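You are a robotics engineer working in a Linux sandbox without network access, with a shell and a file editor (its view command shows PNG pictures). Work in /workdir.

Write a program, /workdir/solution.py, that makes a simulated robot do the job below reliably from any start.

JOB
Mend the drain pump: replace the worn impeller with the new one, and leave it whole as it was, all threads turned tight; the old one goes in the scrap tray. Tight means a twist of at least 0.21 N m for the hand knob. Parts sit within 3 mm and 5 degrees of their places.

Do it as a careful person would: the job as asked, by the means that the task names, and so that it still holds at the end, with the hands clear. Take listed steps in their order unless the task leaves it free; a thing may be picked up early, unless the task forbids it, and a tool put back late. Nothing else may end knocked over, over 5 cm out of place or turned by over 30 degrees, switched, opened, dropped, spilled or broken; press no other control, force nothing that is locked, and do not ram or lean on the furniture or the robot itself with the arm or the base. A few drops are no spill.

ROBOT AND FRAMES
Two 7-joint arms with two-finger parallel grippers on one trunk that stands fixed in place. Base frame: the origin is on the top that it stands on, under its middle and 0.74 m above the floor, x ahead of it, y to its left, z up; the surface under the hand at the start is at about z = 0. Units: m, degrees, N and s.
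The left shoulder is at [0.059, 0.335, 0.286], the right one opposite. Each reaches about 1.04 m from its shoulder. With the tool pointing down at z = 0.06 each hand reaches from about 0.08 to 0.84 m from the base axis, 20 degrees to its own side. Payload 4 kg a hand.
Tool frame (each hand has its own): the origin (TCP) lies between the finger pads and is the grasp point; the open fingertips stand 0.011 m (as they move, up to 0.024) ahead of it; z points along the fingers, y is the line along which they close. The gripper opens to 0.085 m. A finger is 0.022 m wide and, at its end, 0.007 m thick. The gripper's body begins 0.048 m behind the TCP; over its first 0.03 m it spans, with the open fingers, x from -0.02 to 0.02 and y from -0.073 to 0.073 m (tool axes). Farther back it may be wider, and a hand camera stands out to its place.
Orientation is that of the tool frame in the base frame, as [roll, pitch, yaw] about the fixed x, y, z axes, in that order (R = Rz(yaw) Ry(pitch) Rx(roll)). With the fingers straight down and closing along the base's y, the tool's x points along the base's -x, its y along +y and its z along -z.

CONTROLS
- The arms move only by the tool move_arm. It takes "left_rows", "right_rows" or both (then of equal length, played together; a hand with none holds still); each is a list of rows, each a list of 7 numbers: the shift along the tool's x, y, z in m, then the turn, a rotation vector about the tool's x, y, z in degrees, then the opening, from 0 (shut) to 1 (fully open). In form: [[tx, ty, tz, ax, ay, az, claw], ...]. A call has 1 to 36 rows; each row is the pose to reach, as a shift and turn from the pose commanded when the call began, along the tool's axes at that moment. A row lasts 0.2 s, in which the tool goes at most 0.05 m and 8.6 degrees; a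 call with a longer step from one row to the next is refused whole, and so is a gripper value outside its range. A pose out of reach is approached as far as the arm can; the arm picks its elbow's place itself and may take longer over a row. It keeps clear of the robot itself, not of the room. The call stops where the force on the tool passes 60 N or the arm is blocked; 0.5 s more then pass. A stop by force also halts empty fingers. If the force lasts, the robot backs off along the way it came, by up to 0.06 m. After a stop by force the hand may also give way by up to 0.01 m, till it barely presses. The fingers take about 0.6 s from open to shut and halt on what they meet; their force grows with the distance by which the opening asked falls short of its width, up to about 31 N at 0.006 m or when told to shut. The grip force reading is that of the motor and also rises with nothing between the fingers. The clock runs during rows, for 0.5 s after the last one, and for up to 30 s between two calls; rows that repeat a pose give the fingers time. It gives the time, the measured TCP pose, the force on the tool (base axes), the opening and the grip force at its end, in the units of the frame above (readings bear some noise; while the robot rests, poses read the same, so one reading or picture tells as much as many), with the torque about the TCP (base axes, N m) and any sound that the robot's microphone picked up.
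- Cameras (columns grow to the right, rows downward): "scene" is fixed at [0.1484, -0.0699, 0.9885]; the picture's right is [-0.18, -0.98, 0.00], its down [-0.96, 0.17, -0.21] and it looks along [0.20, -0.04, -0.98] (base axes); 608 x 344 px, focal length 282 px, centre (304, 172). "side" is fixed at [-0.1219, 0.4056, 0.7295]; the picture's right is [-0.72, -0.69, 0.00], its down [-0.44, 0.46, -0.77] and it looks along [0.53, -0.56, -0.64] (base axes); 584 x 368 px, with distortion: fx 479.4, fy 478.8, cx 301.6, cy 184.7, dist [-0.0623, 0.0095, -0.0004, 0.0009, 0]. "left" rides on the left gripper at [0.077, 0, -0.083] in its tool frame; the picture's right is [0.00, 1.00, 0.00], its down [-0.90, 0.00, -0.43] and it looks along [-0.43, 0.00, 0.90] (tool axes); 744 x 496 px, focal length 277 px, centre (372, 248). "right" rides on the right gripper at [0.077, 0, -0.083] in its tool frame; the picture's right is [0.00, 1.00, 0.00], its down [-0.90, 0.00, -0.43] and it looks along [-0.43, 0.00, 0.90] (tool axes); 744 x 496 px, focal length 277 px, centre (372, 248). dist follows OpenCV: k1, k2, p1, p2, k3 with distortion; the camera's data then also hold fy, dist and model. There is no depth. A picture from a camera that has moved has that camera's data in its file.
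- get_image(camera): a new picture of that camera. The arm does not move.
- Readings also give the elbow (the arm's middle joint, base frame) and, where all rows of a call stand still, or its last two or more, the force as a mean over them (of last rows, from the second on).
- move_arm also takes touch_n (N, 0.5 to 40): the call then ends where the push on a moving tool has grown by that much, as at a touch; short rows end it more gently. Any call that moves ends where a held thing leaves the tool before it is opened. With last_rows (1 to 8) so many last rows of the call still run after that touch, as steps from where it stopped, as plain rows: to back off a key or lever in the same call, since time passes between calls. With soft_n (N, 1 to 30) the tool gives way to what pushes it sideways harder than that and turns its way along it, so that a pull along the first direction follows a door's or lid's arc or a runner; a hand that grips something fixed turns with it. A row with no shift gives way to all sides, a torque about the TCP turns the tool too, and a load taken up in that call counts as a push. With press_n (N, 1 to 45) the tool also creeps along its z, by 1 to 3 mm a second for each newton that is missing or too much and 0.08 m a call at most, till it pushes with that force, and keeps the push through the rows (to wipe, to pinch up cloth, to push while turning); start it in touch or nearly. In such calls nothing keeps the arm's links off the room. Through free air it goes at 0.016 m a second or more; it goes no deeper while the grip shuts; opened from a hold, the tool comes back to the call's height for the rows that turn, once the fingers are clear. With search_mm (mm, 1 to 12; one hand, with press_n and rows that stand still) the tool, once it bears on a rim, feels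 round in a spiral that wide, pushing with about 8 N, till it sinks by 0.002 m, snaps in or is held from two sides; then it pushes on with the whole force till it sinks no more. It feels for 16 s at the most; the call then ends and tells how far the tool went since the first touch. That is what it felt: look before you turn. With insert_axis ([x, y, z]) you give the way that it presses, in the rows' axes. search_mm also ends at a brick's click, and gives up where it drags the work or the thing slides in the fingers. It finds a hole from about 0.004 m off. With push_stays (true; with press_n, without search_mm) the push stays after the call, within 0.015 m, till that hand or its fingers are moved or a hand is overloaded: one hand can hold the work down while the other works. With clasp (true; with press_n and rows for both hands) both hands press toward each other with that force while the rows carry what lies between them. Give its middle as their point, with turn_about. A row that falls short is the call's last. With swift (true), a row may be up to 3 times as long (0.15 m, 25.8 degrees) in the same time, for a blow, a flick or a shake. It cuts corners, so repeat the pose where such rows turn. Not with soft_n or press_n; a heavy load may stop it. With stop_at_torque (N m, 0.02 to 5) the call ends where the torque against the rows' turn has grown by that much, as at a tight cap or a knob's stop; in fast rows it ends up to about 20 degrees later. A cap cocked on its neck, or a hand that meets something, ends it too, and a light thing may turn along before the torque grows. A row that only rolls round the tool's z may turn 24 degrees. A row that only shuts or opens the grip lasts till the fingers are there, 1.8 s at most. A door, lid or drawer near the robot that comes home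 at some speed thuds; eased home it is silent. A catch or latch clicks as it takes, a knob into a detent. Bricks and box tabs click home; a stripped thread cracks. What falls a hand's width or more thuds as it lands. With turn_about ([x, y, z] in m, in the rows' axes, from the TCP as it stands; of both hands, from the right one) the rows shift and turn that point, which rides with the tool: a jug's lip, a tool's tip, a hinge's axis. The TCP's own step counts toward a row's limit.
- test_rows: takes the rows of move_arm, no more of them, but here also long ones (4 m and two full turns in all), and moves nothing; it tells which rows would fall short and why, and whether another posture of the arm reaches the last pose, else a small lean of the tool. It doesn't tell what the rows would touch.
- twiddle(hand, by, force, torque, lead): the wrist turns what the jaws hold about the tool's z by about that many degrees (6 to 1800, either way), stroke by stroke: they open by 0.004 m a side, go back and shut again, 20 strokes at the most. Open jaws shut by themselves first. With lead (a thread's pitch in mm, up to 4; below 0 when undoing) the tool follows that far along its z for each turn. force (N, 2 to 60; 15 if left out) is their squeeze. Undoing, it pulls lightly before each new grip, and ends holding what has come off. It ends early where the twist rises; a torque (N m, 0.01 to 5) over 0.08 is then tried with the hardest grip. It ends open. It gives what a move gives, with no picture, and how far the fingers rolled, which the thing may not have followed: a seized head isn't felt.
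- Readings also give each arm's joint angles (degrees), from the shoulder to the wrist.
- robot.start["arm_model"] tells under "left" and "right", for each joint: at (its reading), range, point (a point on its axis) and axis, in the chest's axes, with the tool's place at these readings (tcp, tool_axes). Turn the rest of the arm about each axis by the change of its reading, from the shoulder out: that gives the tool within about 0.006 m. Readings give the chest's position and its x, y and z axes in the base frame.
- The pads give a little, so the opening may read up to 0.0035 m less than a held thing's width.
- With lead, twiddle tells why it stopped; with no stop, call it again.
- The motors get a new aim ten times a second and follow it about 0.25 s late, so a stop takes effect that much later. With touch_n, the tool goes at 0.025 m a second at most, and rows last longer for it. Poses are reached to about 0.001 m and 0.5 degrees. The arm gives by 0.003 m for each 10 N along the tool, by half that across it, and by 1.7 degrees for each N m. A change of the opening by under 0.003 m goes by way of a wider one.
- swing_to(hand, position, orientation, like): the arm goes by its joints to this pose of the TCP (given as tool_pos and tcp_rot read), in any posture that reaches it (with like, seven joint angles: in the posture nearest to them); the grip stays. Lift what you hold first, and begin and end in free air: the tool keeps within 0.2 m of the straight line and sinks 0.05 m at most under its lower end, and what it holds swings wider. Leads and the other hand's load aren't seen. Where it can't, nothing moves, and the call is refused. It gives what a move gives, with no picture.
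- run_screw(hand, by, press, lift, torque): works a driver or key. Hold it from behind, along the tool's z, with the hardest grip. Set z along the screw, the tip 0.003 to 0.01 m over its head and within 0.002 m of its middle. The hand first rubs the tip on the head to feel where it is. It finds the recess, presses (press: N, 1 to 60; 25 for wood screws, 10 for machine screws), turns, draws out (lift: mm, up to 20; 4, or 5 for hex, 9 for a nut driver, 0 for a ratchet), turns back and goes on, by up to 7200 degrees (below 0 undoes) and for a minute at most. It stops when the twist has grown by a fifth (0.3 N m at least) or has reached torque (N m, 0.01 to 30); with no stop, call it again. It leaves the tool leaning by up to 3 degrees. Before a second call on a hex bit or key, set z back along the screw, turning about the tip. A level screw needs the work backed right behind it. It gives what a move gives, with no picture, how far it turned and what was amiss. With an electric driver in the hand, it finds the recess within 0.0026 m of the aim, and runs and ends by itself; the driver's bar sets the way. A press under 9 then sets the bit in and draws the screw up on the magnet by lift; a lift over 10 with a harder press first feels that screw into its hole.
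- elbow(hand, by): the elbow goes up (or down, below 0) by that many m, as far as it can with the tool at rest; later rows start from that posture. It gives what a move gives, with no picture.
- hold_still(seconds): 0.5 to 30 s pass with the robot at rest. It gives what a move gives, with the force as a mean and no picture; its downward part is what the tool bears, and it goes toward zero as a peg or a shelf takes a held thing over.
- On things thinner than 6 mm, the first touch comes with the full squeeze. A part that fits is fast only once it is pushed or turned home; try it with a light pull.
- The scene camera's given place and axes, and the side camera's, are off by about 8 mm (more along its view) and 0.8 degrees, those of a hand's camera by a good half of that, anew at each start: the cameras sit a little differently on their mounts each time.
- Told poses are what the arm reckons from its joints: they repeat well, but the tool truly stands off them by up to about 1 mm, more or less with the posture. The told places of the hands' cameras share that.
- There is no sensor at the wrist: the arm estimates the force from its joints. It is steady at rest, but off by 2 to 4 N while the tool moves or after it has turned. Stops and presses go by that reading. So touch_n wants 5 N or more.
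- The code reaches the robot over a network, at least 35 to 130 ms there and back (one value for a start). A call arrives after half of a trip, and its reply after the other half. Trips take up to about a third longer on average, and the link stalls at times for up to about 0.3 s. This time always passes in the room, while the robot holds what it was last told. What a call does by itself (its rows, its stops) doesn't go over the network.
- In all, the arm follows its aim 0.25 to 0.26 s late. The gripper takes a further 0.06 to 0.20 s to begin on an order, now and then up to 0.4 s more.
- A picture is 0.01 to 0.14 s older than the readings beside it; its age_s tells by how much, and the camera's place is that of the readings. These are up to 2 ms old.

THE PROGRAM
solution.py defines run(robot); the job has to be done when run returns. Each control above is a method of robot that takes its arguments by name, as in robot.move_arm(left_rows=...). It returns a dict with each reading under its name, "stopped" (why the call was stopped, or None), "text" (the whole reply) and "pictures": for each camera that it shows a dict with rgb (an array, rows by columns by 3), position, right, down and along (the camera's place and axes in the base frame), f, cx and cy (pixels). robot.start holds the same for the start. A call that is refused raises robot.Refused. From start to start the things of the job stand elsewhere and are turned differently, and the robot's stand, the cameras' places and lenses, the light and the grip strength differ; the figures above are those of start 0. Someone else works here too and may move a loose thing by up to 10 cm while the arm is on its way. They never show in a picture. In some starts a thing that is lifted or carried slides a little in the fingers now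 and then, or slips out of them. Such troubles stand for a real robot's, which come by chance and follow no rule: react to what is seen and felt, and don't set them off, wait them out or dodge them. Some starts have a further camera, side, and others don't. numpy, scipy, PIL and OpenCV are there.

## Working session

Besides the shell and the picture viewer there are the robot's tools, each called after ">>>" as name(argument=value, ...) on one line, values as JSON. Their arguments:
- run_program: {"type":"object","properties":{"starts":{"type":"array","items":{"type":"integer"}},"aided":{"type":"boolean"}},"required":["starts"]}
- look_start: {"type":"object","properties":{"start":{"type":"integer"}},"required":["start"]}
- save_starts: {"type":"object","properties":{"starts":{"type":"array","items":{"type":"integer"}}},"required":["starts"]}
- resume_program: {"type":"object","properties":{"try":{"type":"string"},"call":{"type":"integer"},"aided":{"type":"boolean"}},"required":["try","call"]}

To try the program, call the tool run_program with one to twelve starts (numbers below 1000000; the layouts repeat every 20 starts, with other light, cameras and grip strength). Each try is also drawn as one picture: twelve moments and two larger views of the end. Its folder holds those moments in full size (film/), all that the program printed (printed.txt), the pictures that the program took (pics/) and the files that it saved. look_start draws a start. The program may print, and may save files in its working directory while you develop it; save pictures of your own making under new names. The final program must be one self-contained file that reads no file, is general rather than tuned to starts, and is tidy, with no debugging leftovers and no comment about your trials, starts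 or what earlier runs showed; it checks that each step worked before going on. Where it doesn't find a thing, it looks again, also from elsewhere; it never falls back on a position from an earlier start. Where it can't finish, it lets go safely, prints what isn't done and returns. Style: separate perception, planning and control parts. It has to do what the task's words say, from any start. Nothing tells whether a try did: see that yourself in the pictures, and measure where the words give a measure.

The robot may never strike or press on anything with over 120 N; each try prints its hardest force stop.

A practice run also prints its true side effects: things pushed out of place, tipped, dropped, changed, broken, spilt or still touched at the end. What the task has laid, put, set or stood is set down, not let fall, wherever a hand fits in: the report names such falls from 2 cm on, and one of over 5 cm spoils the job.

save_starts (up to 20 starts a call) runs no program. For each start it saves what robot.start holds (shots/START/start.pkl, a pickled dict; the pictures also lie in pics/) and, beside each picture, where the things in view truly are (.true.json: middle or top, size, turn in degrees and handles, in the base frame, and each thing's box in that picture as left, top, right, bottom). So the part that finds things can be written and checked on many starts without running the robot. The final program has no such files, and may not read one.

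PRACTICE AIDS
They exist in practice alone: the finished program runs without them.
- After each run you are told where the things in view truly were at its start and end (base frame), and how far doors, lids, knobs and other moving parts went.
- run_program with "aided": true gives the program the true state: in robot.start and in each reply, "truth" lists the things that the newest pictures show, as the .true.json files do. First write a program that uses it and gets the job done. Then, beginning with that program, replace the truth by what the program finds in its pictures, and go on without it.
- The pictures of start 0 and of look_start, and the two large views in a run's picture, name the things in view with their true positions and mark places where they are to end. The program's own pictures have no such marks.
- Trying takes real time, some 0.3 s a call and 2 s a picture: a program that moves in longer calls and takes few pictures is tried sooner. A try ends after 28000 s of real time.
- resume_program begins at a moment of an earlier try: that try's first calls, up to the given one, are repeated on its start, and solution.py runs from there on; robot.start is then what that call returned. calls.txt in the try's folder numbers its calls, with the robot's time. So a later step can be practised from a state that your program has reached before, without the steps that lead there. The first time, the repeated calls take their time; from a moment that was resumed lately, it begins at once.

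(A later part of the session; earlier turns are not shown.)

>>> run_program(starts=[20,21,22,23,24,27], aided=true)

```text
start 20: the program ran to its end; ended at 396 s after 150 calls; force stops 0; side effects: bomba knob0 is still touched; picture: runs/006_start20/film.png
truly, at the start (base frame, m): new impeller middle [0.231, 0.039, 0.014], turned -157.0 degrees; pump housing middle [0.311, 0.0, 0.094], turned -90.0 degrees; clamp plate middle [0.325, 0.0, 0.108], turned -90.0 degrees; hand knob middle [0.325, 0.046, 0.116], turned -90.0 degrees; hand knob middle [0.325, -0.046, 0.116], turned -90.0 degrees; worn impeller middle [0.325, 0.0, 0.078], turned -90.0 degrees; bomba scrap top [0.383, -0.173, 0.004], turned 22.0 degrees; leaflet middle [0.588, -0.029, 0.133], turned -89.0 degrees; scrap tray middle [0.383, -0.173, 0.012], turned 22.0 degrees
truly, at the end (base frame, m): new impeller middle [0.231, 0.039, 0.014], turned -157.0 degrees; pump housing middle [0.311, 0.0, 0.094], turned -90.0 degrees; clamp plate middle [0.325, 0.0, 0.108], turned -90.0 degrees; hand knob middle [0.325, 0.046, 0.116], turned 65.0 degrees; hand knob middle [0.325, -0.046, 0.116], turned -90.0 degrees; bomba scrap top [0.383, -0.173, 0.004], turned 22.0 degrees; scrap tray middle [0.383, -0.173, 0.012], turned 22.0 degrees; leaflet middle [0.588, -0.029, 0.133], turned -89.0 degrees
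.21, -0.28, 0.17] op 0.0315 35.8 q [ 43  23  -4 111   2  46  82] ['stopped in row 29 (left hand): the torque grew by the amount asked; the commanded pose is now the measured one']
   T {'name': 'hand knob', 'centre': [0.325, 0.046, 0.116], 'size': [0.032, 0.03, 0.025], 'yaw': 138.0, 'tilt': 0, 'foot_top_z': [0.104, 0.129]}
   T {'name': 'hand knob', 'centre': [0.325, -0.046, 0.116], 'size': [0.032, 0.03, 0.025], 'yaw': -90.0, 'tilt': 0, 'foot_top_z': [0.104, 0.129]}
46.1 46.6 0.04 0.0315 []
43.1 43.7 -0.05 0.0315 []
40.1 40.7 0.2 0.0315 []
37.1 37.3 0.15 0.0315 []
34.1 34.4 0.18 0.0315 []
31.1 31.6 0.26 0.0315 []
28.1 28.8 0.02 0.0315 []
25.1 25.7 0.36 0.0315 []
22.1 22.7 0.32 0.0315 []
19.1 19.8 0.3 0.0315 []
16.1 16.6 0.26 0.0315 []
13.1 13.7 0.26 0.0315 []
10.1 10.6 0.45 0.0315 []
7.1 7.7 0.28 0.0315 []
4.1 4.6 0.21 0.0315 []
   T {'name': 'hand knob', 'centre': [0.325, 0.046, 0.116], 'size': [0.032, 0.03, 0.025], 'yaw': 95.0, 'tilt': 0, 'foot_top_z': [0.104, 0.129]}
   T {'name': 'hand knob', 'centre': [0.325, -0.046, 0.116], 'size': [0.032, 0.03, 0.025], 'yaw': -90.0, 'tilt': 0, 'foot_top_z': [0.104, 0.129]}
1.1 1.8 0.2 0.0315 []
-1.9 -1.2 0.23 0.0315 []
-4.9 -4.5 0.24 0.0315 []
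-7.9 -7.2 0.14 0.0312 []
-10.9 -10.3 0.28 0.0312 []
-13.9 -13.4 0.25 0.0307 []
-16.9 -16.7 0.3 0.0305 []
-19.9 -19.1 0.27 0.03 []
-22.9 -22.0 0.53 0.03 []
-25.9 -25.2 0.44 0.03 []
-28.9 -27.9 0.53 0.0305 []
-31.9 -31.0 0.73 0.0305 []
-34.9 -34.0 0.44 0.0305 []
-37.9 -36.7 0.77 0.0305 []
-40.9 -39.7 0.57 0.0307 []
   T {'name': 'hand knob', 'centre': [0.325, 0.046, 0.116], 'size': [0.032, 0.03, 0.025], 'yaw': 73.0, 'tilt': 0, 'foot_top_z': [0.104, 0.129]}
   T {'name': 'hand knob', 'centre': [0.325, -0.046, 0.116], 'size': [0.032, 0.03, 0.025], 'yaw': -90.0, 'tilt': 0, 'foot_top_z': [0.104, 0.129]}
-43.9 -42.8 0.75 0.0307 []
-46.9 -45.9 0.33 0.0307 []
-49.9 -48.8 0.35 0.0312 []
-52.9 -51.8 0.67 0.0312 []
-55.9 -54.9 0.56 0.0315 []
-58.9 -58.0 0.4 0.0315 []
-61.9 -61.3 0.05 0.0315 []
-64.9 -64.6 0.21 0.0312 []
-67.9 -67.5 0.02 0.0312 []
-70.9 -70.7 0.42 0.0307 []
-73.9 -73.5 0.16 0.0305 []
-76.9 -76.3 0.59 0.03 []
-79.9 -78.9 0.26 0.0305 []
-82.9 -81.7 0.55 0.0307 []
-85.9 -84.9 0.03 0.0307 []
   T {'name': 'hand knob', 'centre': [0.325, 0.046, 0.116], 'size': [0.032, 0.03, 0.025], 'yaw': 65.0, 'tilt': 0, 'foot_top_z': [0.104, 0.129]}
   T {'name': 'hand knob', 'centre': [0.325, -0.046, 0.116], 'size': [0.032, 0.03, 0.025], 'yaw': -90.0, 'tilt': 0, 'foot_top_z': [0.104, 0.129]}

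start 21: the program ran to its end; ended at 282 s after 131 calls; force stops 0; side effects: bomba knob0 is still touched; picture: runs/006_start21/film.png
truly, at the start (base frame, m): new impeller middle [0.157, -0.036, 0.014], turned 21.0 degrees; pump housing middle [0.311, 0.1, 0.094], turned -90.0 degrees; clamp plate middle [0.325, 0.1, 0.108], turned -90.0 degrees; hand knob middle [0.325, 0.146, 0.116], turned -90.0 degrees; hand knob middle [0.325, 0.054, 0.116], turned -90.0 degrees; bomba scrap top [0.395, -0.19, 0.004], turned -90.0 degrees; leaflet middle [0.516, 0.133, 0.133], turned -77.0 degrees; scrap tray middle [0.395, -0.19, 0.012], turned -90.0 degrees
truly, at the end (base frame, m): new impeller middle [0.157, -0.036, 0.014], turned 21.0 degrees; pump housing middle [0.311, 0.1, 0.094], turned -90.0 degrees; clamp plate middle [0.325, 0.1, 0.108], turned -90.0 degrees; hand knob middle [0.325, 0.146, 0.121], turned 152.0 degrees; hand knob middle [0.325, 0.054, 0.116], turned -90.0 degrees; bomba scrap top [0.395, -0.19, 0.004], turned -90.0 degrees; leaflet middle [0.516, 0.133, 0.133], turned -77.0 degrees; scrap tray middle [0.395, -0.19, 0.012], turned -90.0 degrees
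left hand): the torque grew by the amount asked; the commanded pose is now the measured one']
   T {'name': 'hand knob', 'centre': [0.325, 0.146, 0.121], 'size': [0.032, 0.03, 0.025], 'yaw': -72.0, 'tilt': 0, 'foot_top_z': [0.108, 0.133]}
   T {'name': 'hand knob', 'centre': [0.325, 0.054, 0.116], 'size': [0.032, 0.03, 0.025], 'yaw': -90.0, 'tilt': 0, 'foot_top_z': [0.104, 0.129]}
-18.3 -18.3 0.28 0.0316 []
-21.3 -21.1 0.24 0.0316 []
-24.3 -24.2 0.35 0.0316 []
-27.3 -27.3 0.2 0.0316 []
-30.3 -30.0 0.22 0.0316 []
-33.3 -33.3 0.11 0.0316 []
-36.3 -36.2 0.19 0.0316 []
-39.3 -39.0 0.14 0.0316 []
-42.3 -42.2 0.2 0.0316 []
-45.3 -45.3 0.27 0.0316 []
-48.3 -48.1 0.24 0.0316 []
-51.3 -51.0 0.16 0.0316 []
-54.3 -54.1 0.29 0.0316 []
-57.3 -57.3 0.32 0.0316 []
-60.3 -60.3 0.23 0.0316 []
   T {'name': 'hand knob', 'centre': [0.325, 0.146, 0.121], 'size': [0.032, 0.03, 0.025], 'yaw': -117.0, 'tilt': 0, 'foot_top_z': [0.108, 0.133]}
   T {'name': 'hand knob', 'centre': [0.325, 0.054, 0.116], 'size': [0.032, 0.03, 0.025], 'yaw': -90.0, 'tilt': 0, 'foot_top_z': [0.104, 0.129]}
-63.3 -63.5 0.33 0.0316 []
-66.3 -66.2 0.41 0.0316 []
-69.3 -69.0 0.23 0.0316 []
-72.3 -72.3 0.31 0.0316 []
-75.3 -75.4 0.36 0.0316 []
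-78.3 -78.3 0.32 0.0316 []
-81.3 -81.0 0.19 0.0316 []
-84.3 -84.2 0.3 0.0316 []
-87.3 -87.0 0.29 0.0316 []
-90.3 -90.1 0.24 0.0316 []
-93.3 -93.2 0.31 0.0316 []
-96.3 -96.1 0.28 0.0316 []
-99.3 -99.4 0.45 0.0316 []
-102.3 -102.0 0.39 0.0316 []
-105.3 -105.2 0.4 0.0316 []
   T {'name': 'hand knob', 'centre': [0.325, 0.146, 0.121], 'size': [0.032, 0.03, 0.025], 'yaw': -162.0, 'tilt': 0, 'foot_top_z': [0.108, 0.133]}
   T {'name': 'hand knob', 'centre': [0.325, 0.054, 0.116], 'size': [0.032, 0.03, 0.025], 'yaw': -90.0, 'tilt': 0, 'foot_top_z': [0.104, 0.129]}
-108.3 -108.4 0.4 0.0316 []
-111.3 -111.2 0.45 0.0316 []
-114.3 -114.3 0.34 0.0316 []
-117.3 -117.1 0.27 0.0316 []
-120.3 -120.1 0.44 0.0316 []
-123.3 -123.4 0.32 0.0316 []
-126.3 -126.0 0.44 0.0316 []
-129.3 -129.2 0.39 0.0316 []
-132.3 -132.2 0.52 0.0316 []
-135.3 -135.0 0.42 0.0316 []
-138.3 -138.2 0.34 0.0316 []
-141.3 -141.1 0.27 0.0316 []
-144.3 -144.4 0.28 0.0316 []
-147.3 -147.0 0.21 0.0316 []
-150.3 -150.3 0.29 0.0316 []
   T {'name': 'hand knob', 'centre': [0.325, 0.146, 0.121], 'size': [0.032, 0.03, 0.025], 'yaw': 152.0, 'tilt': 0, 'foot_top_z': [0.108, 0.133]}
   T {'name': 'hand knob', 'centre': [0.325, 0.054, 0.116], 'size': [0.032, 0.03, 0.025], 'yaw': -90.0, 'tilt': 0, 'foot_top_z': [0.104, 0.129]}

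start 22: the program ran to its end; ended at 344 s after 149 calls; force stops 0; side effects: bomba knob0 is still touched; picture: runs/006_start22/film.png
truly, at the start (base frame, m): new impeller middle [0.19, 0.168, 0.014], turned 56.0 degrees; pump housing middle [0.261, 0.05, 0.094], turned -90.0 degrees; clamp plate middle [0.275, 0.05, 0.108], turned -90.0 degrees; hand knob middle [0.275, 0.096, 0.116], turned -90.0 degrees; hand knob middle [0.275, 0.004, 0.116], turned -90.0 degrees; bomba scrap top [0.327, -0.159, 0.004], turned -91.0 degrees; leaflet middle [0.517, -0.029, 0.133], turned -94.0 degrees; scrap tray middle [0.327, -0.159, 0.012], turned -91.0 degrees
truly, at the end (base frame, m): new impeller middle [0.19, 0.168, 0.014], turned 56.0 degrees; pump housing middle [0.261, 0.05, 0.094], turned -90.0 degrees; clamp plate middle [0.275, 0.05, 0.108], turned -90.0 degrees; hand knob middle [0.275, 0.096, 0.116], turned 60.0 degrees; hand knob middle [0.275, 0.004, 0.116], turned -90.0 degrees; bomba scrap top [0.327, -0.159, 0.004], turned -91.0 degrees; leaflet middle [0.517, -0.029, 0.133], turned -94.0 degrees; scrap tray middle [0.327, -0.159, 0.012], turned -91.0 degrees
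-80.9] F [1.1, 1.7, 2.3] M [-0.11, 0.21, -0.4] op 0.0299 37.7 q [ 50  15   3 124  -2  40  36] ['stopped in row 18 (left hand): the torque grew by the amount asked; the commanded pose is now the measured one']
   T {'name': 'hand knob', 'centre': [0.275, 0.096, 0.116], 'size': [0.032, 0.03, 0.025], 'yaw': 99.0, 'tilt': 0, 'foot_top_z': [0.104, 0.129]}
   T {'name': 'hand knob', 'centre': [0.275, 0.004, 0.116], 'size': [0.032, 0.03, 0.025], 'yaw': -90.0, 'tilt': 0, 'foot_top_z': [0.104, 0.129]}
96.1 97.0 0.46 0.0299 []
93.1 93.7 0.32 0.0299 []
90.1 91.0 0.5 0.0299 []
87.1 88.0 0.14 0.0299 []
84.1 85.1 0.45 0.0299 []
81.1 82.3 0.16 0.0304 []
78.1 79.2 0.68 0.0304 []
75.1 76.2 0.65 0.0304 []
72.1 73.4 0.63 0.0304 []
69.1 70.6 0.45 0.0304 []
66.1 67.6 0.56 0.0308 []
63.1 64.5 0.62 0.0308 []
60.1 61.9 0.65 0.0308 []
57.1 58.4 0.48 0.0313 []
54.1 55.5 0.57 0.0313 []
   T {'name': 'hand knob', 'centre': [0.275, 0.096, 0.116], 'size': [0.032, 0.03, 0.025], 'yaw': 67.0, 'tilt': 0, 'foot_top_z': [0.104, 0.129]}
   T {'name': 'hand knob', 'centre': [0.275, 0.004, 0.116], 'size': [0.032, 0.03, 0.025], 'yaw': -90.0, 'tilt': 0, 'foot_top_z': [0.104, 0.129]}
51.1 52.5 0.58 0.0316 []
48.1 49.4 0.34 0.0316 []
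45.1 46.0 0.37 0.0316 []
42.1 43.3 0.29 0.0316 []
39.1 40.1 0.14 0.0313 []
36.1 36.7 0.16 0.0308 []
33.1 33.5 0.08 0.0304 []
30.1 31.0 0.14 0.0304 []
27.1 28.5 0.18 0.0299 []
24.1 25.6 0.37 0.0304 []
21.1 22.9 0.65 0.0308 []
18.1 19.6 0.55 0.0313 []
15.1 16.9 0.72 0.0313 []
12.1 13.4 0.69 0.0316 []
9.1 10.4 0.25 0.0316 []
   T {'name': 'hand knob', 'centre': [0.275, 0.096, 0.116], 'size': [0.032, 0.03, 0.025], 'yaw': 63.0, 'tilt': 0, 'foot_top_z': [0.104, 0.129]}
   T {'name': 'hand knob', 'centre': [0.275, 0.004, 0.116], 'size': [0.032, 0.03, 0.025], 'yaw': -90.0, 'tilt': 0, 'foot_top_z': [0.104, 0.129]}
6.1 7.1 0.54 0.0316 []
3.1 4.1 0.19 0.0316 []
0.1 1.4 0.17 0.0313 []
-2.9 -2.0 0.25 0.0308 []
-5.9 -5.2 -0.12 0.0308 []
-8.9 -8.3 0.16 0.0299 []
-11.9 -10.9 0.52 0.0299 []
-14.9 -13.6 0.7 0.0304 []
-17.9 -16.3 0.36 0.0308 []
-20.9 -19.5 0.19 0.0313 []
-23.9 -22.6 0.53 0.0313 []
-26.9 -25.7 0.5 0.0316 []
-29.9 -28.7 0.17 0.0316 []
-32.9 -31.9 -0.04 0.0316 []
-35.9 -34.9 0.09 0.0313 []
   T {'name': 'hand knob', 'centre': [0.275, 0.096, 0.116], 'size': [0.032, 0.03, 0.025], 'yaw': 60.0, 'tilt': 0, 'foot_top_z': [0.104, 0.129]}
   T {'name': 'hand knob', 'centre': [0.275, 0.004, 0.116], 'size': [0.032, 0.03, 0.025], 'yaw': -90.0, 'tilt': 0, 'foot_top_z': [0.104, 0.129]}

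start 23: the program ran to its end; ended at 250 s after 129 calls; force stops 0; side effects: bomba knob0 is still touched; picture: runs/006_start23/film.png
truly, at the start (base frame, m): new impeller middle [0.229, -0.178, 0.014], turned 99.0 degrees; pump housing middle [0.311, 0.0, 0.094], turned -90.0 degrees; clamp plate middle [0.325, 0.0, 0.108], turned -90.0 degrees; hand knob middle [0.325, 0.046, 0.116], turned -90.0 degrees; hand knob middle [0.325, -0.046, 0.116], turned -90.0 degrees; bomba scrap top [0.395, -0.29, 0.004], turned -90.0 degrees; leaflet middle [0.54, 0.045, 0.133], turned -82.0 degrees; scrap tray middle [0.395, -0.29, 0.012], turned -90.0 degrees
truly, at the end (base frame, m): new impeller middle [0.229, -0.178, 0.014], turned 99.0 degrees; pump housing middle [0.311, 0.0, 0.094], turned -90.0 degrees; clamp plate middle [0.325, 0.0, 0.108], turned -90.0 degrees; hand knob middle [0.325, 0.046, 0.119], turned 89.0 degrees; hand knob middle [0.325, -0.046, 0.116], turned -90.0 degrees; bomba scrap top [0.395, -0.29, 0.004], turned -90.0 degrees; leaflet middle [0.54, 0.045, 0.133], turned -82.0 degrees; scrap tray middle [0.395, -0.29, 0.012], turned -90.0 degrees
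F [0.0, -0.1, 0.6] M [0.18, -0.11, 0.24] op 0.0304 35.8 q [ 40  23  -9 111   5  46  83] ['stopped in row 20 (left hand): the torque grew by the amount asked; the commanded pose is now the measured one']
   T {'name': 'hand knob', 'centre': [0.325, 0.046, 0.12], 'size': [0.032, 0.03, 0.025], 'yaw': -137.0, 'tilt': 0, 'foot_top_z': [0.107, 0.132]}
   T {'name': 'hand knob', 'centre': [0.325, -0.046, 0.116], 'size': [0.032, 0.03, 0.025], 'yaw': -90.0, 'tilt': 0, 'foot_top_z': [0.104, 0.129]}
41.9 41.9 0.3 0.0304 []
38.9 39.1 0.25 0.0304 []
35.9 36.0 0.25 0.0304 []
32.9 33.3 0.3 0.0304 []
29.9 30.1 0.32 0.0304 []
26.9 26.9 0.36 0.0304 []
23.9 24.1 0.31 0.0304 []
20.9 21.1 0.29 0.0304 []
17.9 18.2 0.34 0.0304 []
14.9 15.1 0.39 0.0304 []
11.9 12.3 0.45 0.0304 []
8.9 9.1 0.55 0.0304 []
5.9 5.9 0.4 0.0304 []
2.9 3.0 0.41 0.0304 []
-0.1 0.2 0.39 0.0304 []
   T {'name': 'hand knob', 'centre': [0.325, 0.046, 0.12], 'size': [0.032, 0.03, 0.025], 'yaw': 179.0, 'tilt': 0, 'foot_top_z': [0.107, 0.132]}
   T {'name': 'hand knob', 'centre': [0.325, -0.046, 0.116], 'size': [0.032, 0.03, 0.025], 'yaw': -90.0, 'tilt': 0, 'foot_top_z': [0.104, 0.129]}
-3.1 -3.0 0.4 0.0304 []
-6.1 -6.0 0.44 0.0304 []
-9.1 -9.0 0.4 0.0304 []
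-12.1 -11.9 0.48 0.0304 []
-15.1 -15.1 0.43 0.0304 []
-18.1 -17.8 0.42 0.0304 []
-21.1 -21.1 0.4 0.0304 []
-24.1 -23.8 0.38 0.0304 []
-27.1 -26.9 0.28 0.0304 []
-30.1 -30.0 0.38 0.0304 []
-33.1 -33.0 0.42 0.0304 []
-36.1 -36.0 0.45 0.0304 []
-39.1 -38.8 0.47 0.0304 []
-42.1 -41.8 0.44 0.0304 []
-45.1 -44.8 0.48 0.0304 []
   T {'name': 'hand knob', 'centre': [0.325, 0.046, 0.119], 'size': [0.032, 0.03, 0.025], 'yaw': 134.0, 'tilt': 0, 'foot_top_z': [0.107, 0.132]}
   T {'name': 'hand knob', 'centre': [0.325, -0.046, 0.116], 'size': [0.032, 0.03, 0.025], 'yaw': -90.0, 'tilt': 0, 'foot_top_z': [0.104, 0.129]}
-48.1 -47.8 0.51 0.03 []
-51.1 -51.0 0.57 0.03 []
-54.1 -53.8 0.56 0.03 []
-57.1 -56.9 0.56 0.03 []
-60.1 -60.1 0.53 0.03 []
-63.1 -63.1 0.54 0.03 []
-66.1 -65.7 0.55 0.03 []
-69.1 -68.8 0.64 0.03 []
-72.1 -71.9 0.63 0.03 []
-75.1 -75.1 0.66 0.03 []
-78.1 -77.8 0.56 0.03 []
-81.1 -80.9 0.6 0.03 []
-84.1 -84.0 0.65 0.03 []
-87.1 -86.7 0.66 0.03 []
-90.1 -90.0 0.68 0.03 []
   T {'name': 'hand knob', 'centre': [0.325, 0.046, 0.119], 'size': [0.032, 0.03, 0.025], 'yaw': 89.0, 'tilt': 0, 'foot_top_z': [0.107, 0.132]}
   T {'name': 'hand knob', 'centre': [0.325, -0.046, 0.116], 'size': [0.032, 0.03, 0.025], 'yaw': -90.0, 'tilt': 0, 'foot_top_z': [0.104, 0.129]}

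start 24: the program ran to its end; ended at 289 s after 130 calls; force stops 0; side effects: bomba knob0 is still touched; picture: runs/006_start24/film.png
truly, at the start (base frame, m): new impeller middle [0.42, 0.091, 0.014], turned 167.0 degrees; pump housing middle [0.311, 0.05, 0.094], turned -90.0 degrees; clamp plate middle [0.325, 0.05, 0.108], turned -90.0 degrees; hand knob middle [0.325, 0.096, 0.116], turned -90.0 degrees; hand knob middle [0.325, 0.004, 0.116], turned -90.0 degrees; worn impeller middle [0.325, 0.05, 0.078], turned -90.0 degrees; bomba scrap top [0.389, -0.093, 0.004], turned 151.0 degrees; leaflet middle [0.602, 0.091, 0.133], turned -92.0 degrees; scrap tray middle [0.389, -0.093, 0.012], turned 151.0 degrees
truly, at the end (base frame, m): new impeller middle [0.42, 0.091, 0.014], turned 167.0 degrees; pump housing middle [0.311, 0.05, 0.094], turned -90.0 degrees; clamp plate middle [0.325, 0.05, 0.108], turned -90.0 degrees; hand knob middle [0.325, 0.096, 0.12], turned 17.0 degrees; hand knob middle [0.325, 0.004, 0.116], turned -90.0 degrees; bomba scrap top [0.389, -0.093, 0.004], turned 151.0 degrees; scrap tray middle [0.389, -0.093, 0.012], turned 151.0 degrees; leaflet middle [0.602, 0.091, 0.133], turned -92.0 degrees
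ped in row 6 (left hand): the torque grew by the amount asked; the commanded pose is now the measured one']
   T {'name': 'hand knob', 'centre': [0.325, 0.096, 0.121], 'size': [0.032, 0.03, 0.025], 'yaw': 153.0, 'tilt': 0, 'foot_top_z': [0.108, 0.133]}
   T {'name': 'hand knob', 'centre': [0.325, 0.004, 0.116], 'size': [0.032, 0.03, 0.025], 'yaw': -90.0, 'tilt': 0, 'foot_top_z': [0.104, 0.129]}
-7.0 -6.7 0.29 0.0311 []
-10.0 -9.9 0.1 0.0311 []
-13.0 -13.2 0.11 0.0311 []
-16.0 -15.9 0.2 0.0311 []
-19.0 -18.8 0.16 0.0311 []
-22.0 -21.9 0.09 0.0311 []
-25.0 -24.9 0.09 0.0311 []
-28.0 -28.1 0.11 0.0311 []
-31.0 -30.8 0.15 0.0311 []
-34.0 -33.8 0.32 0.0311 []
-37.0 -36.9 0.36 0.0311 []
-40.0 -40.0 0.35 0.0311 []
-43.0 -42.8 0.53 0.0311 []
-46.0 -46.2 0.57 0.0311 []
-49.0 -48.8 0.49 0.0311 []
   T {'name': 'hand knob', 'centre': [0.325, 0.096, 0.12], 'size': [0.032, 0.03, 0.025], 'yaw': 108.0, 'tilt': 0, 'foot_top_z': [0.108, 0.133]}
   T {'name': 'hand knob', 'centre': [0.325, 0.004, 0.116], 'size': [0.032, 0.03, 0.025], 'yaw': -90.0, 'tilt': 0, 'foot_top_z': [0.104, 0.129]}
-52.0 -52.1 0.54 0.0311 []
-55.0 -55.1 0.5 0.0311 []
-58.0 -58.1 0.65 0.0311 []
-61.0 -61.0 0.61 0.0311 []
-64.0 -63.9 0.65 0.0311 []
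-67.0 -66.8 0.58 0.0311 []
-70.0 -70.0 0.61 0.0311 []
-73.0 -72.8 0.63 0.0311 []
-76.0 -76.0 0.59 0.0311 []
-79.0 -79.1 0.49 0.0311 []
-82.0 -82.2 0.42 0.0311 []
-85.0 -84.8 0.42 0.0311 []
-88.0 -88.2 0.35 0.0311 []
-91.0 -90.9 0.43 0.0311 []
-94.0 -94.2 0.45 0.0311 []
   T {'name': 'hand knob', 'centre': [0.325, 0.096, 0.12], 'size': [0.032, 0.03, 0.025], 'yaw': 62.0, 'tilt': 0, 'foot_top_z': [0.108, 0.133]}
   T {'name': 'hand knob', 'centre': [0.325, 0.004, 0.116], 'size': [0.032, 0.03, 0.025], 'yaw': -90.0, 'tilt': 0, 'foot_top_z': [0.104, 0.129]}
-97.0 -96.9 0.48 0.0311 []
-100.0 -100.1 0.59 0.0311 []
-103.0 -103.0 0.59 0.0311 []
-106.0 -106.0 0.49 0.0311 []
-109.0 -109.1 0.44 0.0311 []
-112.0 -112.0 0.31 0.0311 []
-115.0 -115.0 0.43 0.0311 []
-118.0 -118.3 0.64 0.0311 []
-121.0 -120.8 0.68 0.0311 []
-124.0 -124.1 0.62 0.0311 []
-127.0 -127.0 0.63 0.0311 []
-130.0 -130.1 0.62 0.0311 []
-133.0 -132.9 0.64 0.0311 []
-136.0 -135.9 0.65 0.0311 []
-139.0 -139.0 0.63 0.0311 []
   T {'name': 'hand knob', 'centre': [0.325, 0.096, 0.12], 'size': [0.032, 0.03, 0.025], 'yaw': 17.0, 'tilt': 0, 'foot_top_z': [0.108, 0.133]}
   T {'name': 'hand knob', 'centre': [0.325, 0.004, 0.116], 'size': [0.032, 0.03, 0.025], 'yaw': -90.0, 'tilt': 0, 'foot_top_z': [0.104, 0.129]}

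start 27: the program ran to its end; ended at 142 s after 70 calls; force stops 0; side effects: bomba knob0 is still touched; picture: runs/006_start27/film.png
truly, at the start (base frame, m): new impeller middle [0.214, 0.091, 0.014], turned 125.0 degrees; pump housing middle [0.311, 0.1, 0.094], turned -90.0 degrees; clamp plate middle [0.325, 0.1, 0.108], turned -90.0 degrees; hand knob middle [0.325, 0.146, 0.116], turned -90.0 degrees; hand knob middle [0.325, 0.054, 0.116], turned -90.0 degrees; bomba scrap top [0.395, -0.19, 0.004], turned -90.0 degrees; leaflet middle [0.599, 0.102, 0.133], turned -94.0 degrees; scrap tray middle [0.395, -0.19, 0.012], turned -90.0 degrees
truly, at the end (base frame, m): new impeller middle [0.214, 0.091, 0.014], turned 125.0 degrees; pump housing middle [0.311, 0.1, 0.094], turned -90.0 degrees; clamp plate middle [0.325, 0.1, 0.108], turned -90.0 degrees; hand knob middle [0.323, 0.147, 0.126], turned 55.0 degrees; hand knob middle [0.325, 0.054, 0.116], turned -90.0 degrees; bomba scrap top [0.395, -0.19, 0.004], turned -90.0 degrees; leaflet middle [0.599, 0.102, 0.133], turned -94.0 degrees; scrap tray middle [0.395, -0.19, 0.012], turned -90.0 degrees
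[0.1 1.2 1. ] [180.0, 0.0, -58.9] F [-4.3, 0.5, -0.7] M [-0.03, -0.7, -0.16] op 0.0388 0.1 q [ -3  23 -48 122  24  45  -2] []
pull t 98.4 [0.3257, 0.147, 0.1485] e [ 0.7  1.  -3.1] [-179.6, 0.4, -130.4] F [2.8, -1.8, -9.4] M [0.31, -0.38, 0.11] op 0.03 37.4 q [  79   85  129  124  -62  117 -176] []
back t 104.0 [0.325, 0.1472, 0.1492] e [0.  1.2 0.6] [-180.0, -0.1, -58.6] F [-3.1, 0.1, -1.3] M [0.14, -0.56, -0.03] op 0.0388 0.1 q [ -4  23 -50 121  24  46  -2] []
lift t 123.6 [0.325, 0.148, 0.1703] e [0.  2.  0.1] [-179.9, -0.2, -130.6] F [-0.3, -2.1, -2.2] M [0.28, -0.11, -0.05] op 0.03 37.0 q [  79   82  130  122  -59  118 -176] []
   T {'name': 'hand knob', 'centre': [0.324, 0.147, 0.143], 'size': [0.032, 0.03, 0.025], 'yaw': -165.0, 'tilt': 5, 'foot_top_z': [0.129, 0.157]}
   T {'name': 'hand knob', 'centre': [0.325, 0.054, 0.116], 'size': [0.032, 0.03, 0.025], 'yaw': -90.0, 'tilt': 0, 'foot_top_z': [0.104, 0.129]}
touch t 132.3 [0.3258, 0.1457, 0.1508] e [0. 0. 0.] [179.9, -0.4, -58.5] F [0.7, 0.3, 0.8] M [0.0, 0.09, 0.04] op 0.03 36.4 q [  2  20 -41 121  18  44   4] ["stopped in row 14 (left hand): the force on the tool changed by as much as was asked; the commanded pose now lies on the row's line, as far along as the tool got"]
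   T {'name': 'hand knob', 'centre': [0.325, 0.146, 0.123], 'size': [0.032, 0.03, 0.025], 'yaw': -165.0, 'tilt': 5, 'foot_top_z': [0.109, 0.137]}
   T {'name': 'hand knob', 'centre': [0.325, 0.054, 0.116], 'size': [0.032, 0.03, 0.025], 'yaw': -90.0, 'tilt': 0, 'foot_top_z': [0.104, 0.129]}
press t 133.2 [0.3254, 0.1452, 0.1509] e [ 1.9 -0.8  2.1] [-179.7, 0.0, -58.5] F [2.8, 0.1, 6.0] M [0.02, 0.25, -0.01] op 0.03 37.3 q [  3  20 -40 121  19  45   4] []
ccw t 136.7 [0.3256, 0.1461, 0.1507] e [2.1 0.1 1.9] [179.7, -0.2, 90.1] F [1.9, -1.5, 4.1] M [0.33, 0.1, 0.04] op 0.03 36.4 q [ 82  23  62 124 -27  48 -94] []
   T {'name': 'hand knob', 'centre': [0.325, 0.147, 0.123], 'size': [0.032, 0.03, 0.025], 'yaw': -17.0, 'tilt': 5, 'foot_top_z': [0.109, 0.137]}
   T {'name': 'hand knob', 'centre': [0.325, 0.054, 0.116], 'size': [0.032, 0.03, 0.025], 'yaw': -90.0, 'tilt': 0, 'foot_top_z': [0.104, 0.129]}
cw t 141.3 [0.3246, 0.1455, 0.1509] e [ 1.1 -0.5  2.1] [179.7, 0.0, 162.1] F [1.4, -2.4, 5.1] M [-0.06, 0.2, 0.05] op 0.03 37.0 q [-17  39 -78 121  46  60 113] []
pull t 142.1 [0.3235, 0.1466, 0.1539] e [0.  0.6 0. ] [179.7, -0.2, 162.1] F [0.3, -2.1, -0.4] M [0.06, 0.07, 0.09] op 0.03 37.0 q [-17  39 -78 120  45  60 113] []
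not caught
```

```bash
cd /workdir; cut -c1-260 runs/006_start21/printed.txt | grep -v "0.054, 0.116"
```

```text
above t 5.1 [0.3244, 0.1454, 0.1997] e [-0.6 -0.6 -0.3] [179.8, 0.2, 162.0] F [-0.4, -0.7, 1.2] M [0.35, -0.1, 0.06] op 0.0396 0.1 q [ -5  16 -48 116  15  54 147] []
down t 6.3 [0.3246, 0.146, 0.1428] e [-0.4 -0.  -0.2] [179.9, 0.1, 162.0] F [1.0, -1.7, 3.1] M [0.34, 0.13, 0.11] op 0.0396 0.1 q [  0  22 -44 122  22  44 139] []
-15 -15.1 0.04
-12 -12.2 0.18
-9 -9.3 0.07
-6 -6.1 0.1
-3 -3.0 0.3
0 0.0 0.09
3 3.0 0.19
6 6.1 0.16
9 8.7 0.06
12 11.7 0.13
15 14.8 0.2
18 18.0 0.36
pull t 30.6 [0.3252, 0.1468, 0.1438] e [ 0.2  0.8 -3. ] [179.8, -0.1, 90.3] F [-0.2, -0.1, -10.7] M [-0.03, -0.93, 0.31] op 0.0299 38.9 q [  55   16   25  124  -10   42 -114] []
back t 38.9 [0.3252, 0.1453, 0.144] e [ 0.2 -0.7  0.2] [-180.0, 0.1, 162.0] F [1.3, 0.6, 0.6] M [-0.16, 0.32, 0.08] op 0.0388 0.1 q [  0  22 -44 122  22  44 140] []
pull t 81.7 [0.3252, 0.1462, 0.1461] e [ 0.2  0.2 -3.1] [179.8, 0.1, 90.3] F [1.1, -2.1, -8.4] M [-0.04, -0.78, 0.39] op 0.0299 38.7 q [  55   16   25  124  -10   42 -113] []
back t 89.9 [0.3247, 0.1457, 0.1455] e [-0.3 -0.3 -0.7] [-179.7, 0.2, 161.9] F [-1.2, 0.2, 0.5] M [0.09, -0.01, 0.16] op 0.0388 0.1 q [  1  21 -42 122  20  44 142] []
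pull t 133.2 [0.3251, 0.1461, 0.1489] e [ 0.1  0.1 -2.7] [179.6, -0.1, 90.0] F [-1.8, 0.6, -8.0] M [-0.4, -1.15, 0.37] op 0.0299 38.5 q [  56   16   26  123  -10   42 -114] []
back t 141.4 [0.3248, 0.1456, 0.1484] e [-0.2 -0.4 -0.2] [-179.9, 0.2, 161.9] F [1.8, -0.2, 1.7] M [-0.01, 0.34, 0.08] op 0.0388 0.1 q [  2  20 -41 122  19  44 143] []
lift t 151.7 [0.3247, 0.1458, 0.1694] e [-0.3 -0.2  0. ] [179.7, 0.1, 89.9] F [-4.5, -1.5, -3.1] M [0.15, -0.93, 0.33] op 0.0299 38.9 q [  56   13   26  122   -8   46 -116] []
   T {'name': 'hand knob', 'centre': [0.324, 0.146, 0.143], 'size': [0.032, 0.03, 0.025], 'yaw': 127.0, 'tilt': 0, 'foot_top_z': [0.13, 0.155]}
touch t 163.2 [0.3253, 0.1459, 0.149] e [0. 0. 0.] [-179.9, 0.0, 162.2] F [1.3, -1.2, 0.0] M [0.34, 0.33, -0.01] op 0.0299 38.7 q [ 13  18 -27 122  12  43 151] ["stopped in row 15 (left hand): the force on the tool changed by as much as was asked; the commande
   T {'name': 'hand knob', 'centre': [0.325, 0.146, 0.122], 'size': [0.032, 0.03, 0.025], 'yaw': 127.0, 'tilt': 0, 'foot_top_z': [0.11, 0.135]}
press t 164.0 [0.3253, 0.1459, 0.149] e [-0.7 -0.1  2. ] [-179.9, -0.1, 162.2] F [-1.8, -0.2, 5.8] M [0.31, 0.34, -0.05] op 0.0299 38.8 q [ 12  18 -27 122  12  43 151] []
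ccw t 171.8 [0.3252, 0.1465, 0.1472] e [-0.8  0.5  0.2] [179.9, -0.3, 90.3] F [-7.1, 0.5, -1.2] M [0.24, -0.82, -0.3] op 0.0304 39.1 q [  66   18   39  124  -16   44 -107] []
   T {'name': 'hand knob', 'centre': [0.325, 0.146, 0.122], 'size': [0.032, 0.03, 0.025], 'yaw': 129.0, 'tilt': 0, 'foot_top_z': [0.11, 0.135]}
cw t 180.4 [0.3246, 0.146, 0.1461] e [-1.4 -0.  -0.9] [180.0, -0.2, 162.3] F [0.2, 1.5, 2.9] M [-0.13, 1.16, -0.23] op 0.0304 38.3 q [ 12  18 -27 122  12  43 150] []
pull t 181.2 [0.3246, 0.146, 0.1461] e [-1.4 -0.  -3. ] [-179.9, -0.2, 162.3] F [1.5, 0.8, -2.1] M [-0.17, 1.17, -0.33] op 0.0304 38.9 q [ 12  18 -27 122  12  43 150] []
   T {'name': 'hand knob', 'centre': [0.325, 0.146, 0.122], 'size': [0.032, 0.03, 0.025], 'yaw': -160.0, 'tilt': 0, 'foot_top_z': [0.109, 0.134]}
cw t 192.6 [0.3253, 0.1458, 0.146] e [0. 0. 0.] [179.9, -0.1, 44.4] F [1.0, 0.1, -1.9] M [0.23, -0.01, 0.17] op 0.0304 38.7 q [ 56  16  27 124 -11  42 -67] ['stopped in row 6 (left hand): the torque grew by the amount asked; the commanded pose is now the measu
pull t 193.4 [0.3253, 0.1458, 0.1461] e [ 0.3 -0.2 -2.9] [179.9, -0.1, 44.4] F [2.6, -1.0, -11.2] M [0.18, -0.03, 0.16] op 0.0304 38.9 q [ 56  16  27 124 -11  42 -67] []
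cw t 208.3 [0.3245, 0.1448, 0.1464] e [0. 0. 0.] [179.9, 0.9, 66.2] F [-3.3, -0.5, -5.4] M [0.04, -1.03, 0.25] op 0.0304 38.6 q [ 92  48  95 125 -52  72 -38] ['stopped in row 20 (left hand): the torque grew by the amount asked; the commanded pose is now the me
pull t 209.1 [0.3245, 0.1446, 0.1464] e [-0.5 -1.4 -3. ] [-179.9, 0.1, 66.1] F [-0.5, -2.5, -13.0] M [-0.2, -0.91, 0.17] op 0.0304 38.7 q [ 92  49  96 124 -52  72 -38] []
cw t 220.0 [0.3258, 0.1459, 0.1463] e [0. 0. 0.] [-179.6, 0.5, 164.7] F [-2.8, -0.7, -1.9] M [0.0, -0.68, 0.2] op 0.0316 38.4 q [  88   67  112  125  -60   93 -123] ['stopped in row 8 (left hand): the torque grew by the amount asked; the commanded pose is now 
   T {'name': 'hand knob', 'centre': [0.325, 0.146, 0.121], 'size': [0.032, 0.03, 0.025], 'yaw': -72.0, 'tilt': 0, 'foot_top_z': [0.108, 0.133]}
-18.3 -18.3 0.28 0.0316 []
-21.3 -21.1 0.24 0.0316 []
-24.3 -24.2 0.35 0.0316 []
-27.3 -27.3 0.2 0.0316 []
-30.3 -30.0 0.22 0.0316 []
-33.3 -33.3 0.11 0.0316 []
-36.3 -36.2 0.19 0.0316 []
-39.3 -39.0 0.14 0.0316 []
-42.3 -42.2 0.2 0.0316 []
-45.3 -45.3 0.27 0.0316 []
-48.3 -48.1 0.24 0.0316 []
-51.3 -51.0 0.16 0.0316 []
-54.3 -54.1 0.29 0.0316 []
-57.3 -57.3 0.32 0.0316 []
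-60.3 -60.3 0.23 0.0316 []
   T {'name': 'hand knob', 'centre': [0.325, 0.146, 0.121], 'size': [0.032, 0.03, 0.025], 'yaw': -117.0, 'tilt': 0, 'foot_top_z': [0.108, 0.133]}
-63.3 -63.5 0.33 0.0316 []
-66.3 -66.2 0.41 0.0316 []
-69.3 -69.0 0.23 0.0316 []
-72.3 -72.3 0.31 0.0316 []
-75.3 -75.4 0.36 0.0316 []
-78.3 -78.3 0.32 0.0316 []
-81.3 -81.0 0.19 0.0316 []
-84.3 -84.2 0.3 0.0316 []
-87.3 -87.0 0.29 0.0316 []
-90.3 -90.1 0.24 0.0316 []
-93.3 -93.2 0.31 0.0316 []
-96.3 -96.1 0.28 0.0316 []
-99.3 -99.4 0.45 0.0316 []
-102.3 -102.0 0.39 0.0316 []
-105.3 -105.2 0.4 0.0316 []
   T {'name': 'hand knob', 'centre': [0.325, 0.146, 0.121], 'size': [0.032, 0.03, 0.025], 'yaw': -162.0, 'tilt': 0, 'foot_top_z': [0.108, 0.133]}
-108.3 -108.4 0.4 0.0316 []
-111.3 -111.2 0.45 0.0316 []
-114.3 -114.3 0.34 0.0316 []
-117.3 -117.1 0.27 0.0316 []
-120.3 -120.1 0.44 0.0316 []
-123.3 -123.4 0.32 0.0316 []
-126.3 -126.0 0.44 0.0316 []
-129.3 -129.2 0.39 0.0316 []
-132.3 -132.2 0.52 0.0316 []
-135.3 -135.0 0.42 0.0316 []
-138.3 -138.2 0.34 0.0316 []
-141.3 -141.1 0.27 0.0316 []
-144.3 -144.4 0.28 0.0316 []
-147.3 -147.0 0.21 0.0316 []
-150.3 -150.3 0.29 0.0316 []
   T {'name': 'hand knob', 'centre': [0.325, 0.146, 0.121], 'size': [0.032, 0.03, 0.025], 'yaw': 152.0, 'tilt': 0, 'foot_top_z': [0.108, 0.133]}
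```

```bash
cd /workdir; for s in 20 22 23 24; do echo == $s; grep -v "0.116\], 'size': \[0.032, 0.03, 0.025\], 'yaw': -90" runs/006_start$s/printed.txt | grep -A11 '^lift' | sed -e "s/'size.*0.025\],//; s/'name': 'hand knob', //; s/ op / /; s/M \[[^]]*\]//" | cut -c1-165; done; echo; grep -E '^(pull|back)' runs/006_start20/printed.txt | head -6 | sed 's/.*q \[/[/'
```

```text
== 20
lift t 163.8 [0.3254, 0.0459, 0.1696] e [ 0.4 -0.1  0.2] [179.8, -0.1, 89.7] F [1.5, 0.9, -2.9]  0.03 35.7 q [  84   26   51  111  -24   55 -111] []
   T {'centre': [0.325, 0.046, 0.143],  'yaw': 127.0, 'tilt': 0, 'foot_top_z': [0.13, 0.155]}
touch t 176.6 [0.3247, 0.0465, 0.1493] e [0. 0. 0.] [179.9, 0.1, 161.8] F [-0.9, 0.5, 0.4]  0.03 36.0 q [ 32  24 -19 111  11  47 141] ["stopped in row 17 (left hand)
   T {'centre': [0.325, 0.046, 0.122],  'yaw': 126.0, 'tilt': 0, 'foot_top_z': [0.11, 0.135]}
press t 177.5 [0.3247, 0.0465, 0.1493] e [-0.3  0.5  2. ] [179.9, 0.1, 161.8] F [-2.2, 4.5, 5.6]  0.03 35.6 q [ 32  24 -19 111  11  47 141] []
ccw t 186.9 [0.3253, 0.0452, 0.1479] e [ 0.3 -0.8  0.6] [-180.0, 0.2, 90.2] F [3.0, 1.5, -3.9]  0.0305 35.5 q [  86   30   55  113  -31   53 -105] []
   T {'centre': [0.325, 0.046, 0.122],  'yaw': 129.0, 'tilt': 0, 'foot_top_z': [0.11, 0.135]}
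cw t 196.5 [0.3258, 0.0474, 0.1473] e [0. 0. 0.] [179.8, 0.2, -109.9] F [-1.9, -0.7, 0.9]  0.0305 35.5 q [ 48  23   1 111  -1  46  64] ['stopped in row 26 (left hand
pull t 197.3 [0.3258, 0.0474, 0.1473] e [ 0.8  1.4 -3. ] [179.9, 0.3, -109.8] F [1.5, 0.7, -6.4]  0.0305 35.6 q [ 48  23   1 111   0  46  64] []
   T {'centre': [0.325, 0.046, 0.122],  'yaw': -72.0, 'tilt': 0, 'foot_top_z': [0.109, 0.134]}
cw t 213.2 [0.3258, 0.0463, 0.1469] e [ 0.8  0.3 -0.4] [179.9, 0.3, 162.0] F [-0.6, 3.2, 3.9]  0.0315 35.8 q [ 30  25 -22 111  13  47 138] []
pull t 214.0 [0.3258, 0.0463, 0.1469] e [ 0.8  0.3 -3. ] [-180.0, 0.3, 162.0] F [0.5, 1.5, -3.3]  0.0315 36.1 q [ 30  24 -22 111  13  47 138] []
== 22
lift t 142.9 [0.2753, 0.096, 0.1691] e [ 0.3  0.  -0.3] [179.8, 0.2, 89.9] F [1.8, 1.4, -0.5]  0.0299 38.4 q [  73   13   31  122   -9   46 -126] []
   T {'centre': [0.275, 0.096, 0.143],  'yaw': 127.0, 'tilt': 0, 'foot_top_z': [0.13, 0.155]}
touch t 154.2 [0.2749, 0.0959, 0.1494] e [0. 0. 0.] [179.9, 0.0, 161.9] F [0.7, 0.2, 0.2]  0.0299 38.8 q [ 30  16 -21 122   9  43 141] ["stopped in row 17 (left hand
   T {'centre': [0.275, 0.096, 0.122],  'yaw': 127.0, 'tilt': 0, 'foot_top_z': [0.11, 0.135]}
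press t 155.1 [0.2749, 0.096, 0.1494] e [-0.1 -1.5  2. ] [179.9, 0.0, 161.9] F [0.6, -3.1, 3.3]  0.0299 38.5 q [ 30  16 -21 123   9  42 141] []
ccw t 162.2 [0.2749, 0.0992, 0.1481] e [-0.1  1.7  0.7] [180.0, 0.0, 89.9] F [2.6, 4.4, 1.3]  0.0304 38.4 q [  81   17   42  125  -17   44 -118] []
   T {'centre': [0.275, 0.096, 0.122],  'yaw': 129.0, 'tilt': 0, 'foot_top_z': [0.11, 0.135]}
cw t 171.1 [0.2721, 0.0971, 0.1476] e [-2.9 -0.4  0.2] [-179.7, -0.4, 162.2] F [-6.3, -11.3, -1.8]  0.0304 38.5 q [ 28  17 -23 123   9  42 141] []
pull t 171.8 [0.2721, 0.0971, 0.1476] e [-2.9 -0.4 -3. ] [-179.7, -0.4, 162.1] F [-4.6, -12.7, -9.8]  0.0304 38.9 q [ 28  17 -23 123   9  42 141] []
   T {'centre': [0.275, 0.096, 0.122],  'yaw': -160.0, 'tilt': 0, 'foot_top_z': [0.109, 0.134]}
cw t 186.9 [0.274, 0.0965, 0.1473] e [-1.   0.5 -0.3] [-179.8, -0.2, 161.5] F [-1.2, -6.1, -1.5]  0.0304 38.9 q [ 28  17 -24 123  10  42 141] []
pull t 187.7 [0.2739, 0.0965, 0.1473] e [-1.1  0.5 -3. ] [-179.9, -0.2, 161.6] F [-0.4, -6.9, -9.6]  0.0304 39.4 q [ 28  17 -24 123  10  42 141] []
== 23
lift t 125.7 [0.3249, 0.0451, 0.1696] e [-0.1 -0.9  0.2] [180.0, -0.2, 90.1] F [-0.1, -0.7, -1.6]  0.03 35.7 q [  84   26   51  110  -24   55 -112] []
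   T {'centre': [0.325, 0.046, 0.143],  'yaw': 127.0, 'tilt': 0, 'foot_top_z': [0.131, 0.156]}
touch t 135.5 [0.3257, 0.0459, 0.149] e [0. 0. 0.] [179.9, 0.0, 162.1] F [-1.5, -1.2, 1.2]  0.03 35.3 q [ 33  24 -19 110  10  47 141] ["stopped in row 16 (left hand)
   T {'centre': [0.325, 0.046, 0.122],  'yaw': 127.0, 'tilt': 0, 'foot_top_z': [0.11, 0.135]}
press t 136.3 [0.3257, 0.0459, 0.149] e [-1.3 -0.1  2. ] [179.8, -0.2, 162.0] F [-7.4, 1.3, 6.5]  0.03 35.4 q [ 33  24 -19 110  10  48 141] []
ccw t 142.5 [0.325, 0.0471, 0.1466] e [-2.   1.1 -0.4] [-179.7, -0.2, 90.5] F [-5.6, 4.0, -0.5]  0.0304 35.6 q [  85   30   55  112  -31   54 -106] []
   T {'centre': [0.325, 0.046, 0.122],  'yaw': 129.0, 'tilt': 0, 'foot_top_z': [0.11, 0.135]}
cw t 148.5 [0.3244, 0.046, 0.1459] e [0. 0. 0.] [179.9, -0.3, -168.3] F [-1.2, -1.3, 2.5]  0.0304 36.0 q [ 36  24 -14 111   7  46 114] ['stopped in row 23 (left hand
pull t 149.2 [0.3245, 0.0459, 0.1459] e [-2.5 -0.1 -3. ] [179.9, -0.4, -168.9] F [-4.7, -3.1, -4.2]  0.0304 35.4 q [ 36  24 -14 111   7  47 115] []
   T {'centre': [0.325, 0.046, 0.122],  'yaw': -131.0, 'tilt': 0, 'foot_top_z': [0.109, 0.134]}
cw t 162.6 [0.3256, 0.0462, 0.1451] e [0. 0. 0.] [179.9, 0.0, 178.6] F [1.2, -0.3, 2.7]  0.0304 35.6 q [ 33  24 -18 111  10  46 124] ['stopped in row 23 (left hand):
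pull t 163.3 [0.3256, 0.0462, 0.1452] e [ 0.6  0.2 -2.9] [179.9, 0.1, 178.8] F [3.3, -0.9, -4.5]  0.0304 35.9 q [ 33  24 -18 111  10  46 124] []
== 24
lift t 151.6 [0.325, 0.0961, 0.1692] e [ 0.   0.1 -0.2] [179.8, 0.1, 90.0] F [3.2, 4.0, -1.6]  0.0301 39.8 q [  66   18   31  116  -12   49 -118] []
   T {'centre': [0.325, 0.096, 0.142],  'yaw': 127.0, 'tilt': 0, 'foot_top_z': [0.13, 0.155]}
touch t 163.1 [0.3248, 0.0995, 0.1516] e [0. 0. 0.] [-179.8, 0.0, 162.0] F [0.7, -0.1, -0.2]  0.0301 39.7 q [ 16  22 -32 117  15  46 141] ["stopped in row 15 (left h
   T {'centre': [0.325, 0.1, 0.125],  'yaw': 127.0, 'tilt': 0, 'foot_top_z': [0.112, 0.138]}
press t 163.9 [0.3254, 0.0985, 0.1516] e [ 0.4 -0.5  2. ] [-179.9, 0.1, 162.0] F [0.4, 1.4, 4.3]  0.0301 40.1 q [ 16  22 -32 116  16  46 141] []
ccw t 171.8 [0.3248, 0.0986, 0.1499] e [-0.2 -0.4  0.3] [179.8, -0.2, 89.9] F [5.2, 4.0, -0.2]  0.0311 39.6 q [  70   21   38  118  -17   46 -112] []
   T {'centre': [0.325, 0.096, 0.122],  'yaw': 136.0, 'tilt': 0, 'foot_top_z': [0.11, 0.135]}
cw t 181.2 [0.3224, 0.0966, 0.1491] e [-2.6 -2.4 -0.5] [-179.9, -0.1, 162.3] F [-10.1, -9.1, -1.5]  0.0311 39.8 q [ 16  22 -33 117  16  46 139] []
pull t 182.0 [0.3223, 0.0966, 0.1491] e [-2.7 -2.4 -3. ] [-179.9, -0.1, 162.3] F [-6.8, -9.5, -7.0]  0.0311 39.7 q [ 16  22 -33 117  16  46 139] []
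   T {'centre': [0.325, 0.096, 0.122],  'yaw': -152.0, 'tilt': 0, 'foot_top_z': [0.109, 0.134]}
cw t 198.9 [0.3253, 0.0958, 0.1488] e [ 0.3 -0.2 -0.3] [-180.0, 0.0, 162.1] F [-3.5, -1.9, -1.3]  0.0311 40.0 q [ 17  22 -32 116  16  46 140] []
pull t 199.7 [0.3253, 0.0958, 0.1489] e [ 0.3 -0.2 -2.9] [-180.0, 0.0, 162.2] F [-2.3, -2.8, -8.9]  0.0311 40.1 q [ 17  22 -32 116  16  46 140] []

[  82   28   49  113  -28   51 -108] []
[ 28  26 -26 111  15  47 136] []
[  82   28   50  113  -27   51 -109] []
[ 28  25 -26 111  15  47 136] []
[  82   28   50  112  -27   52 -109] []
[ 28  25 -26 110  14  48 137] []
```

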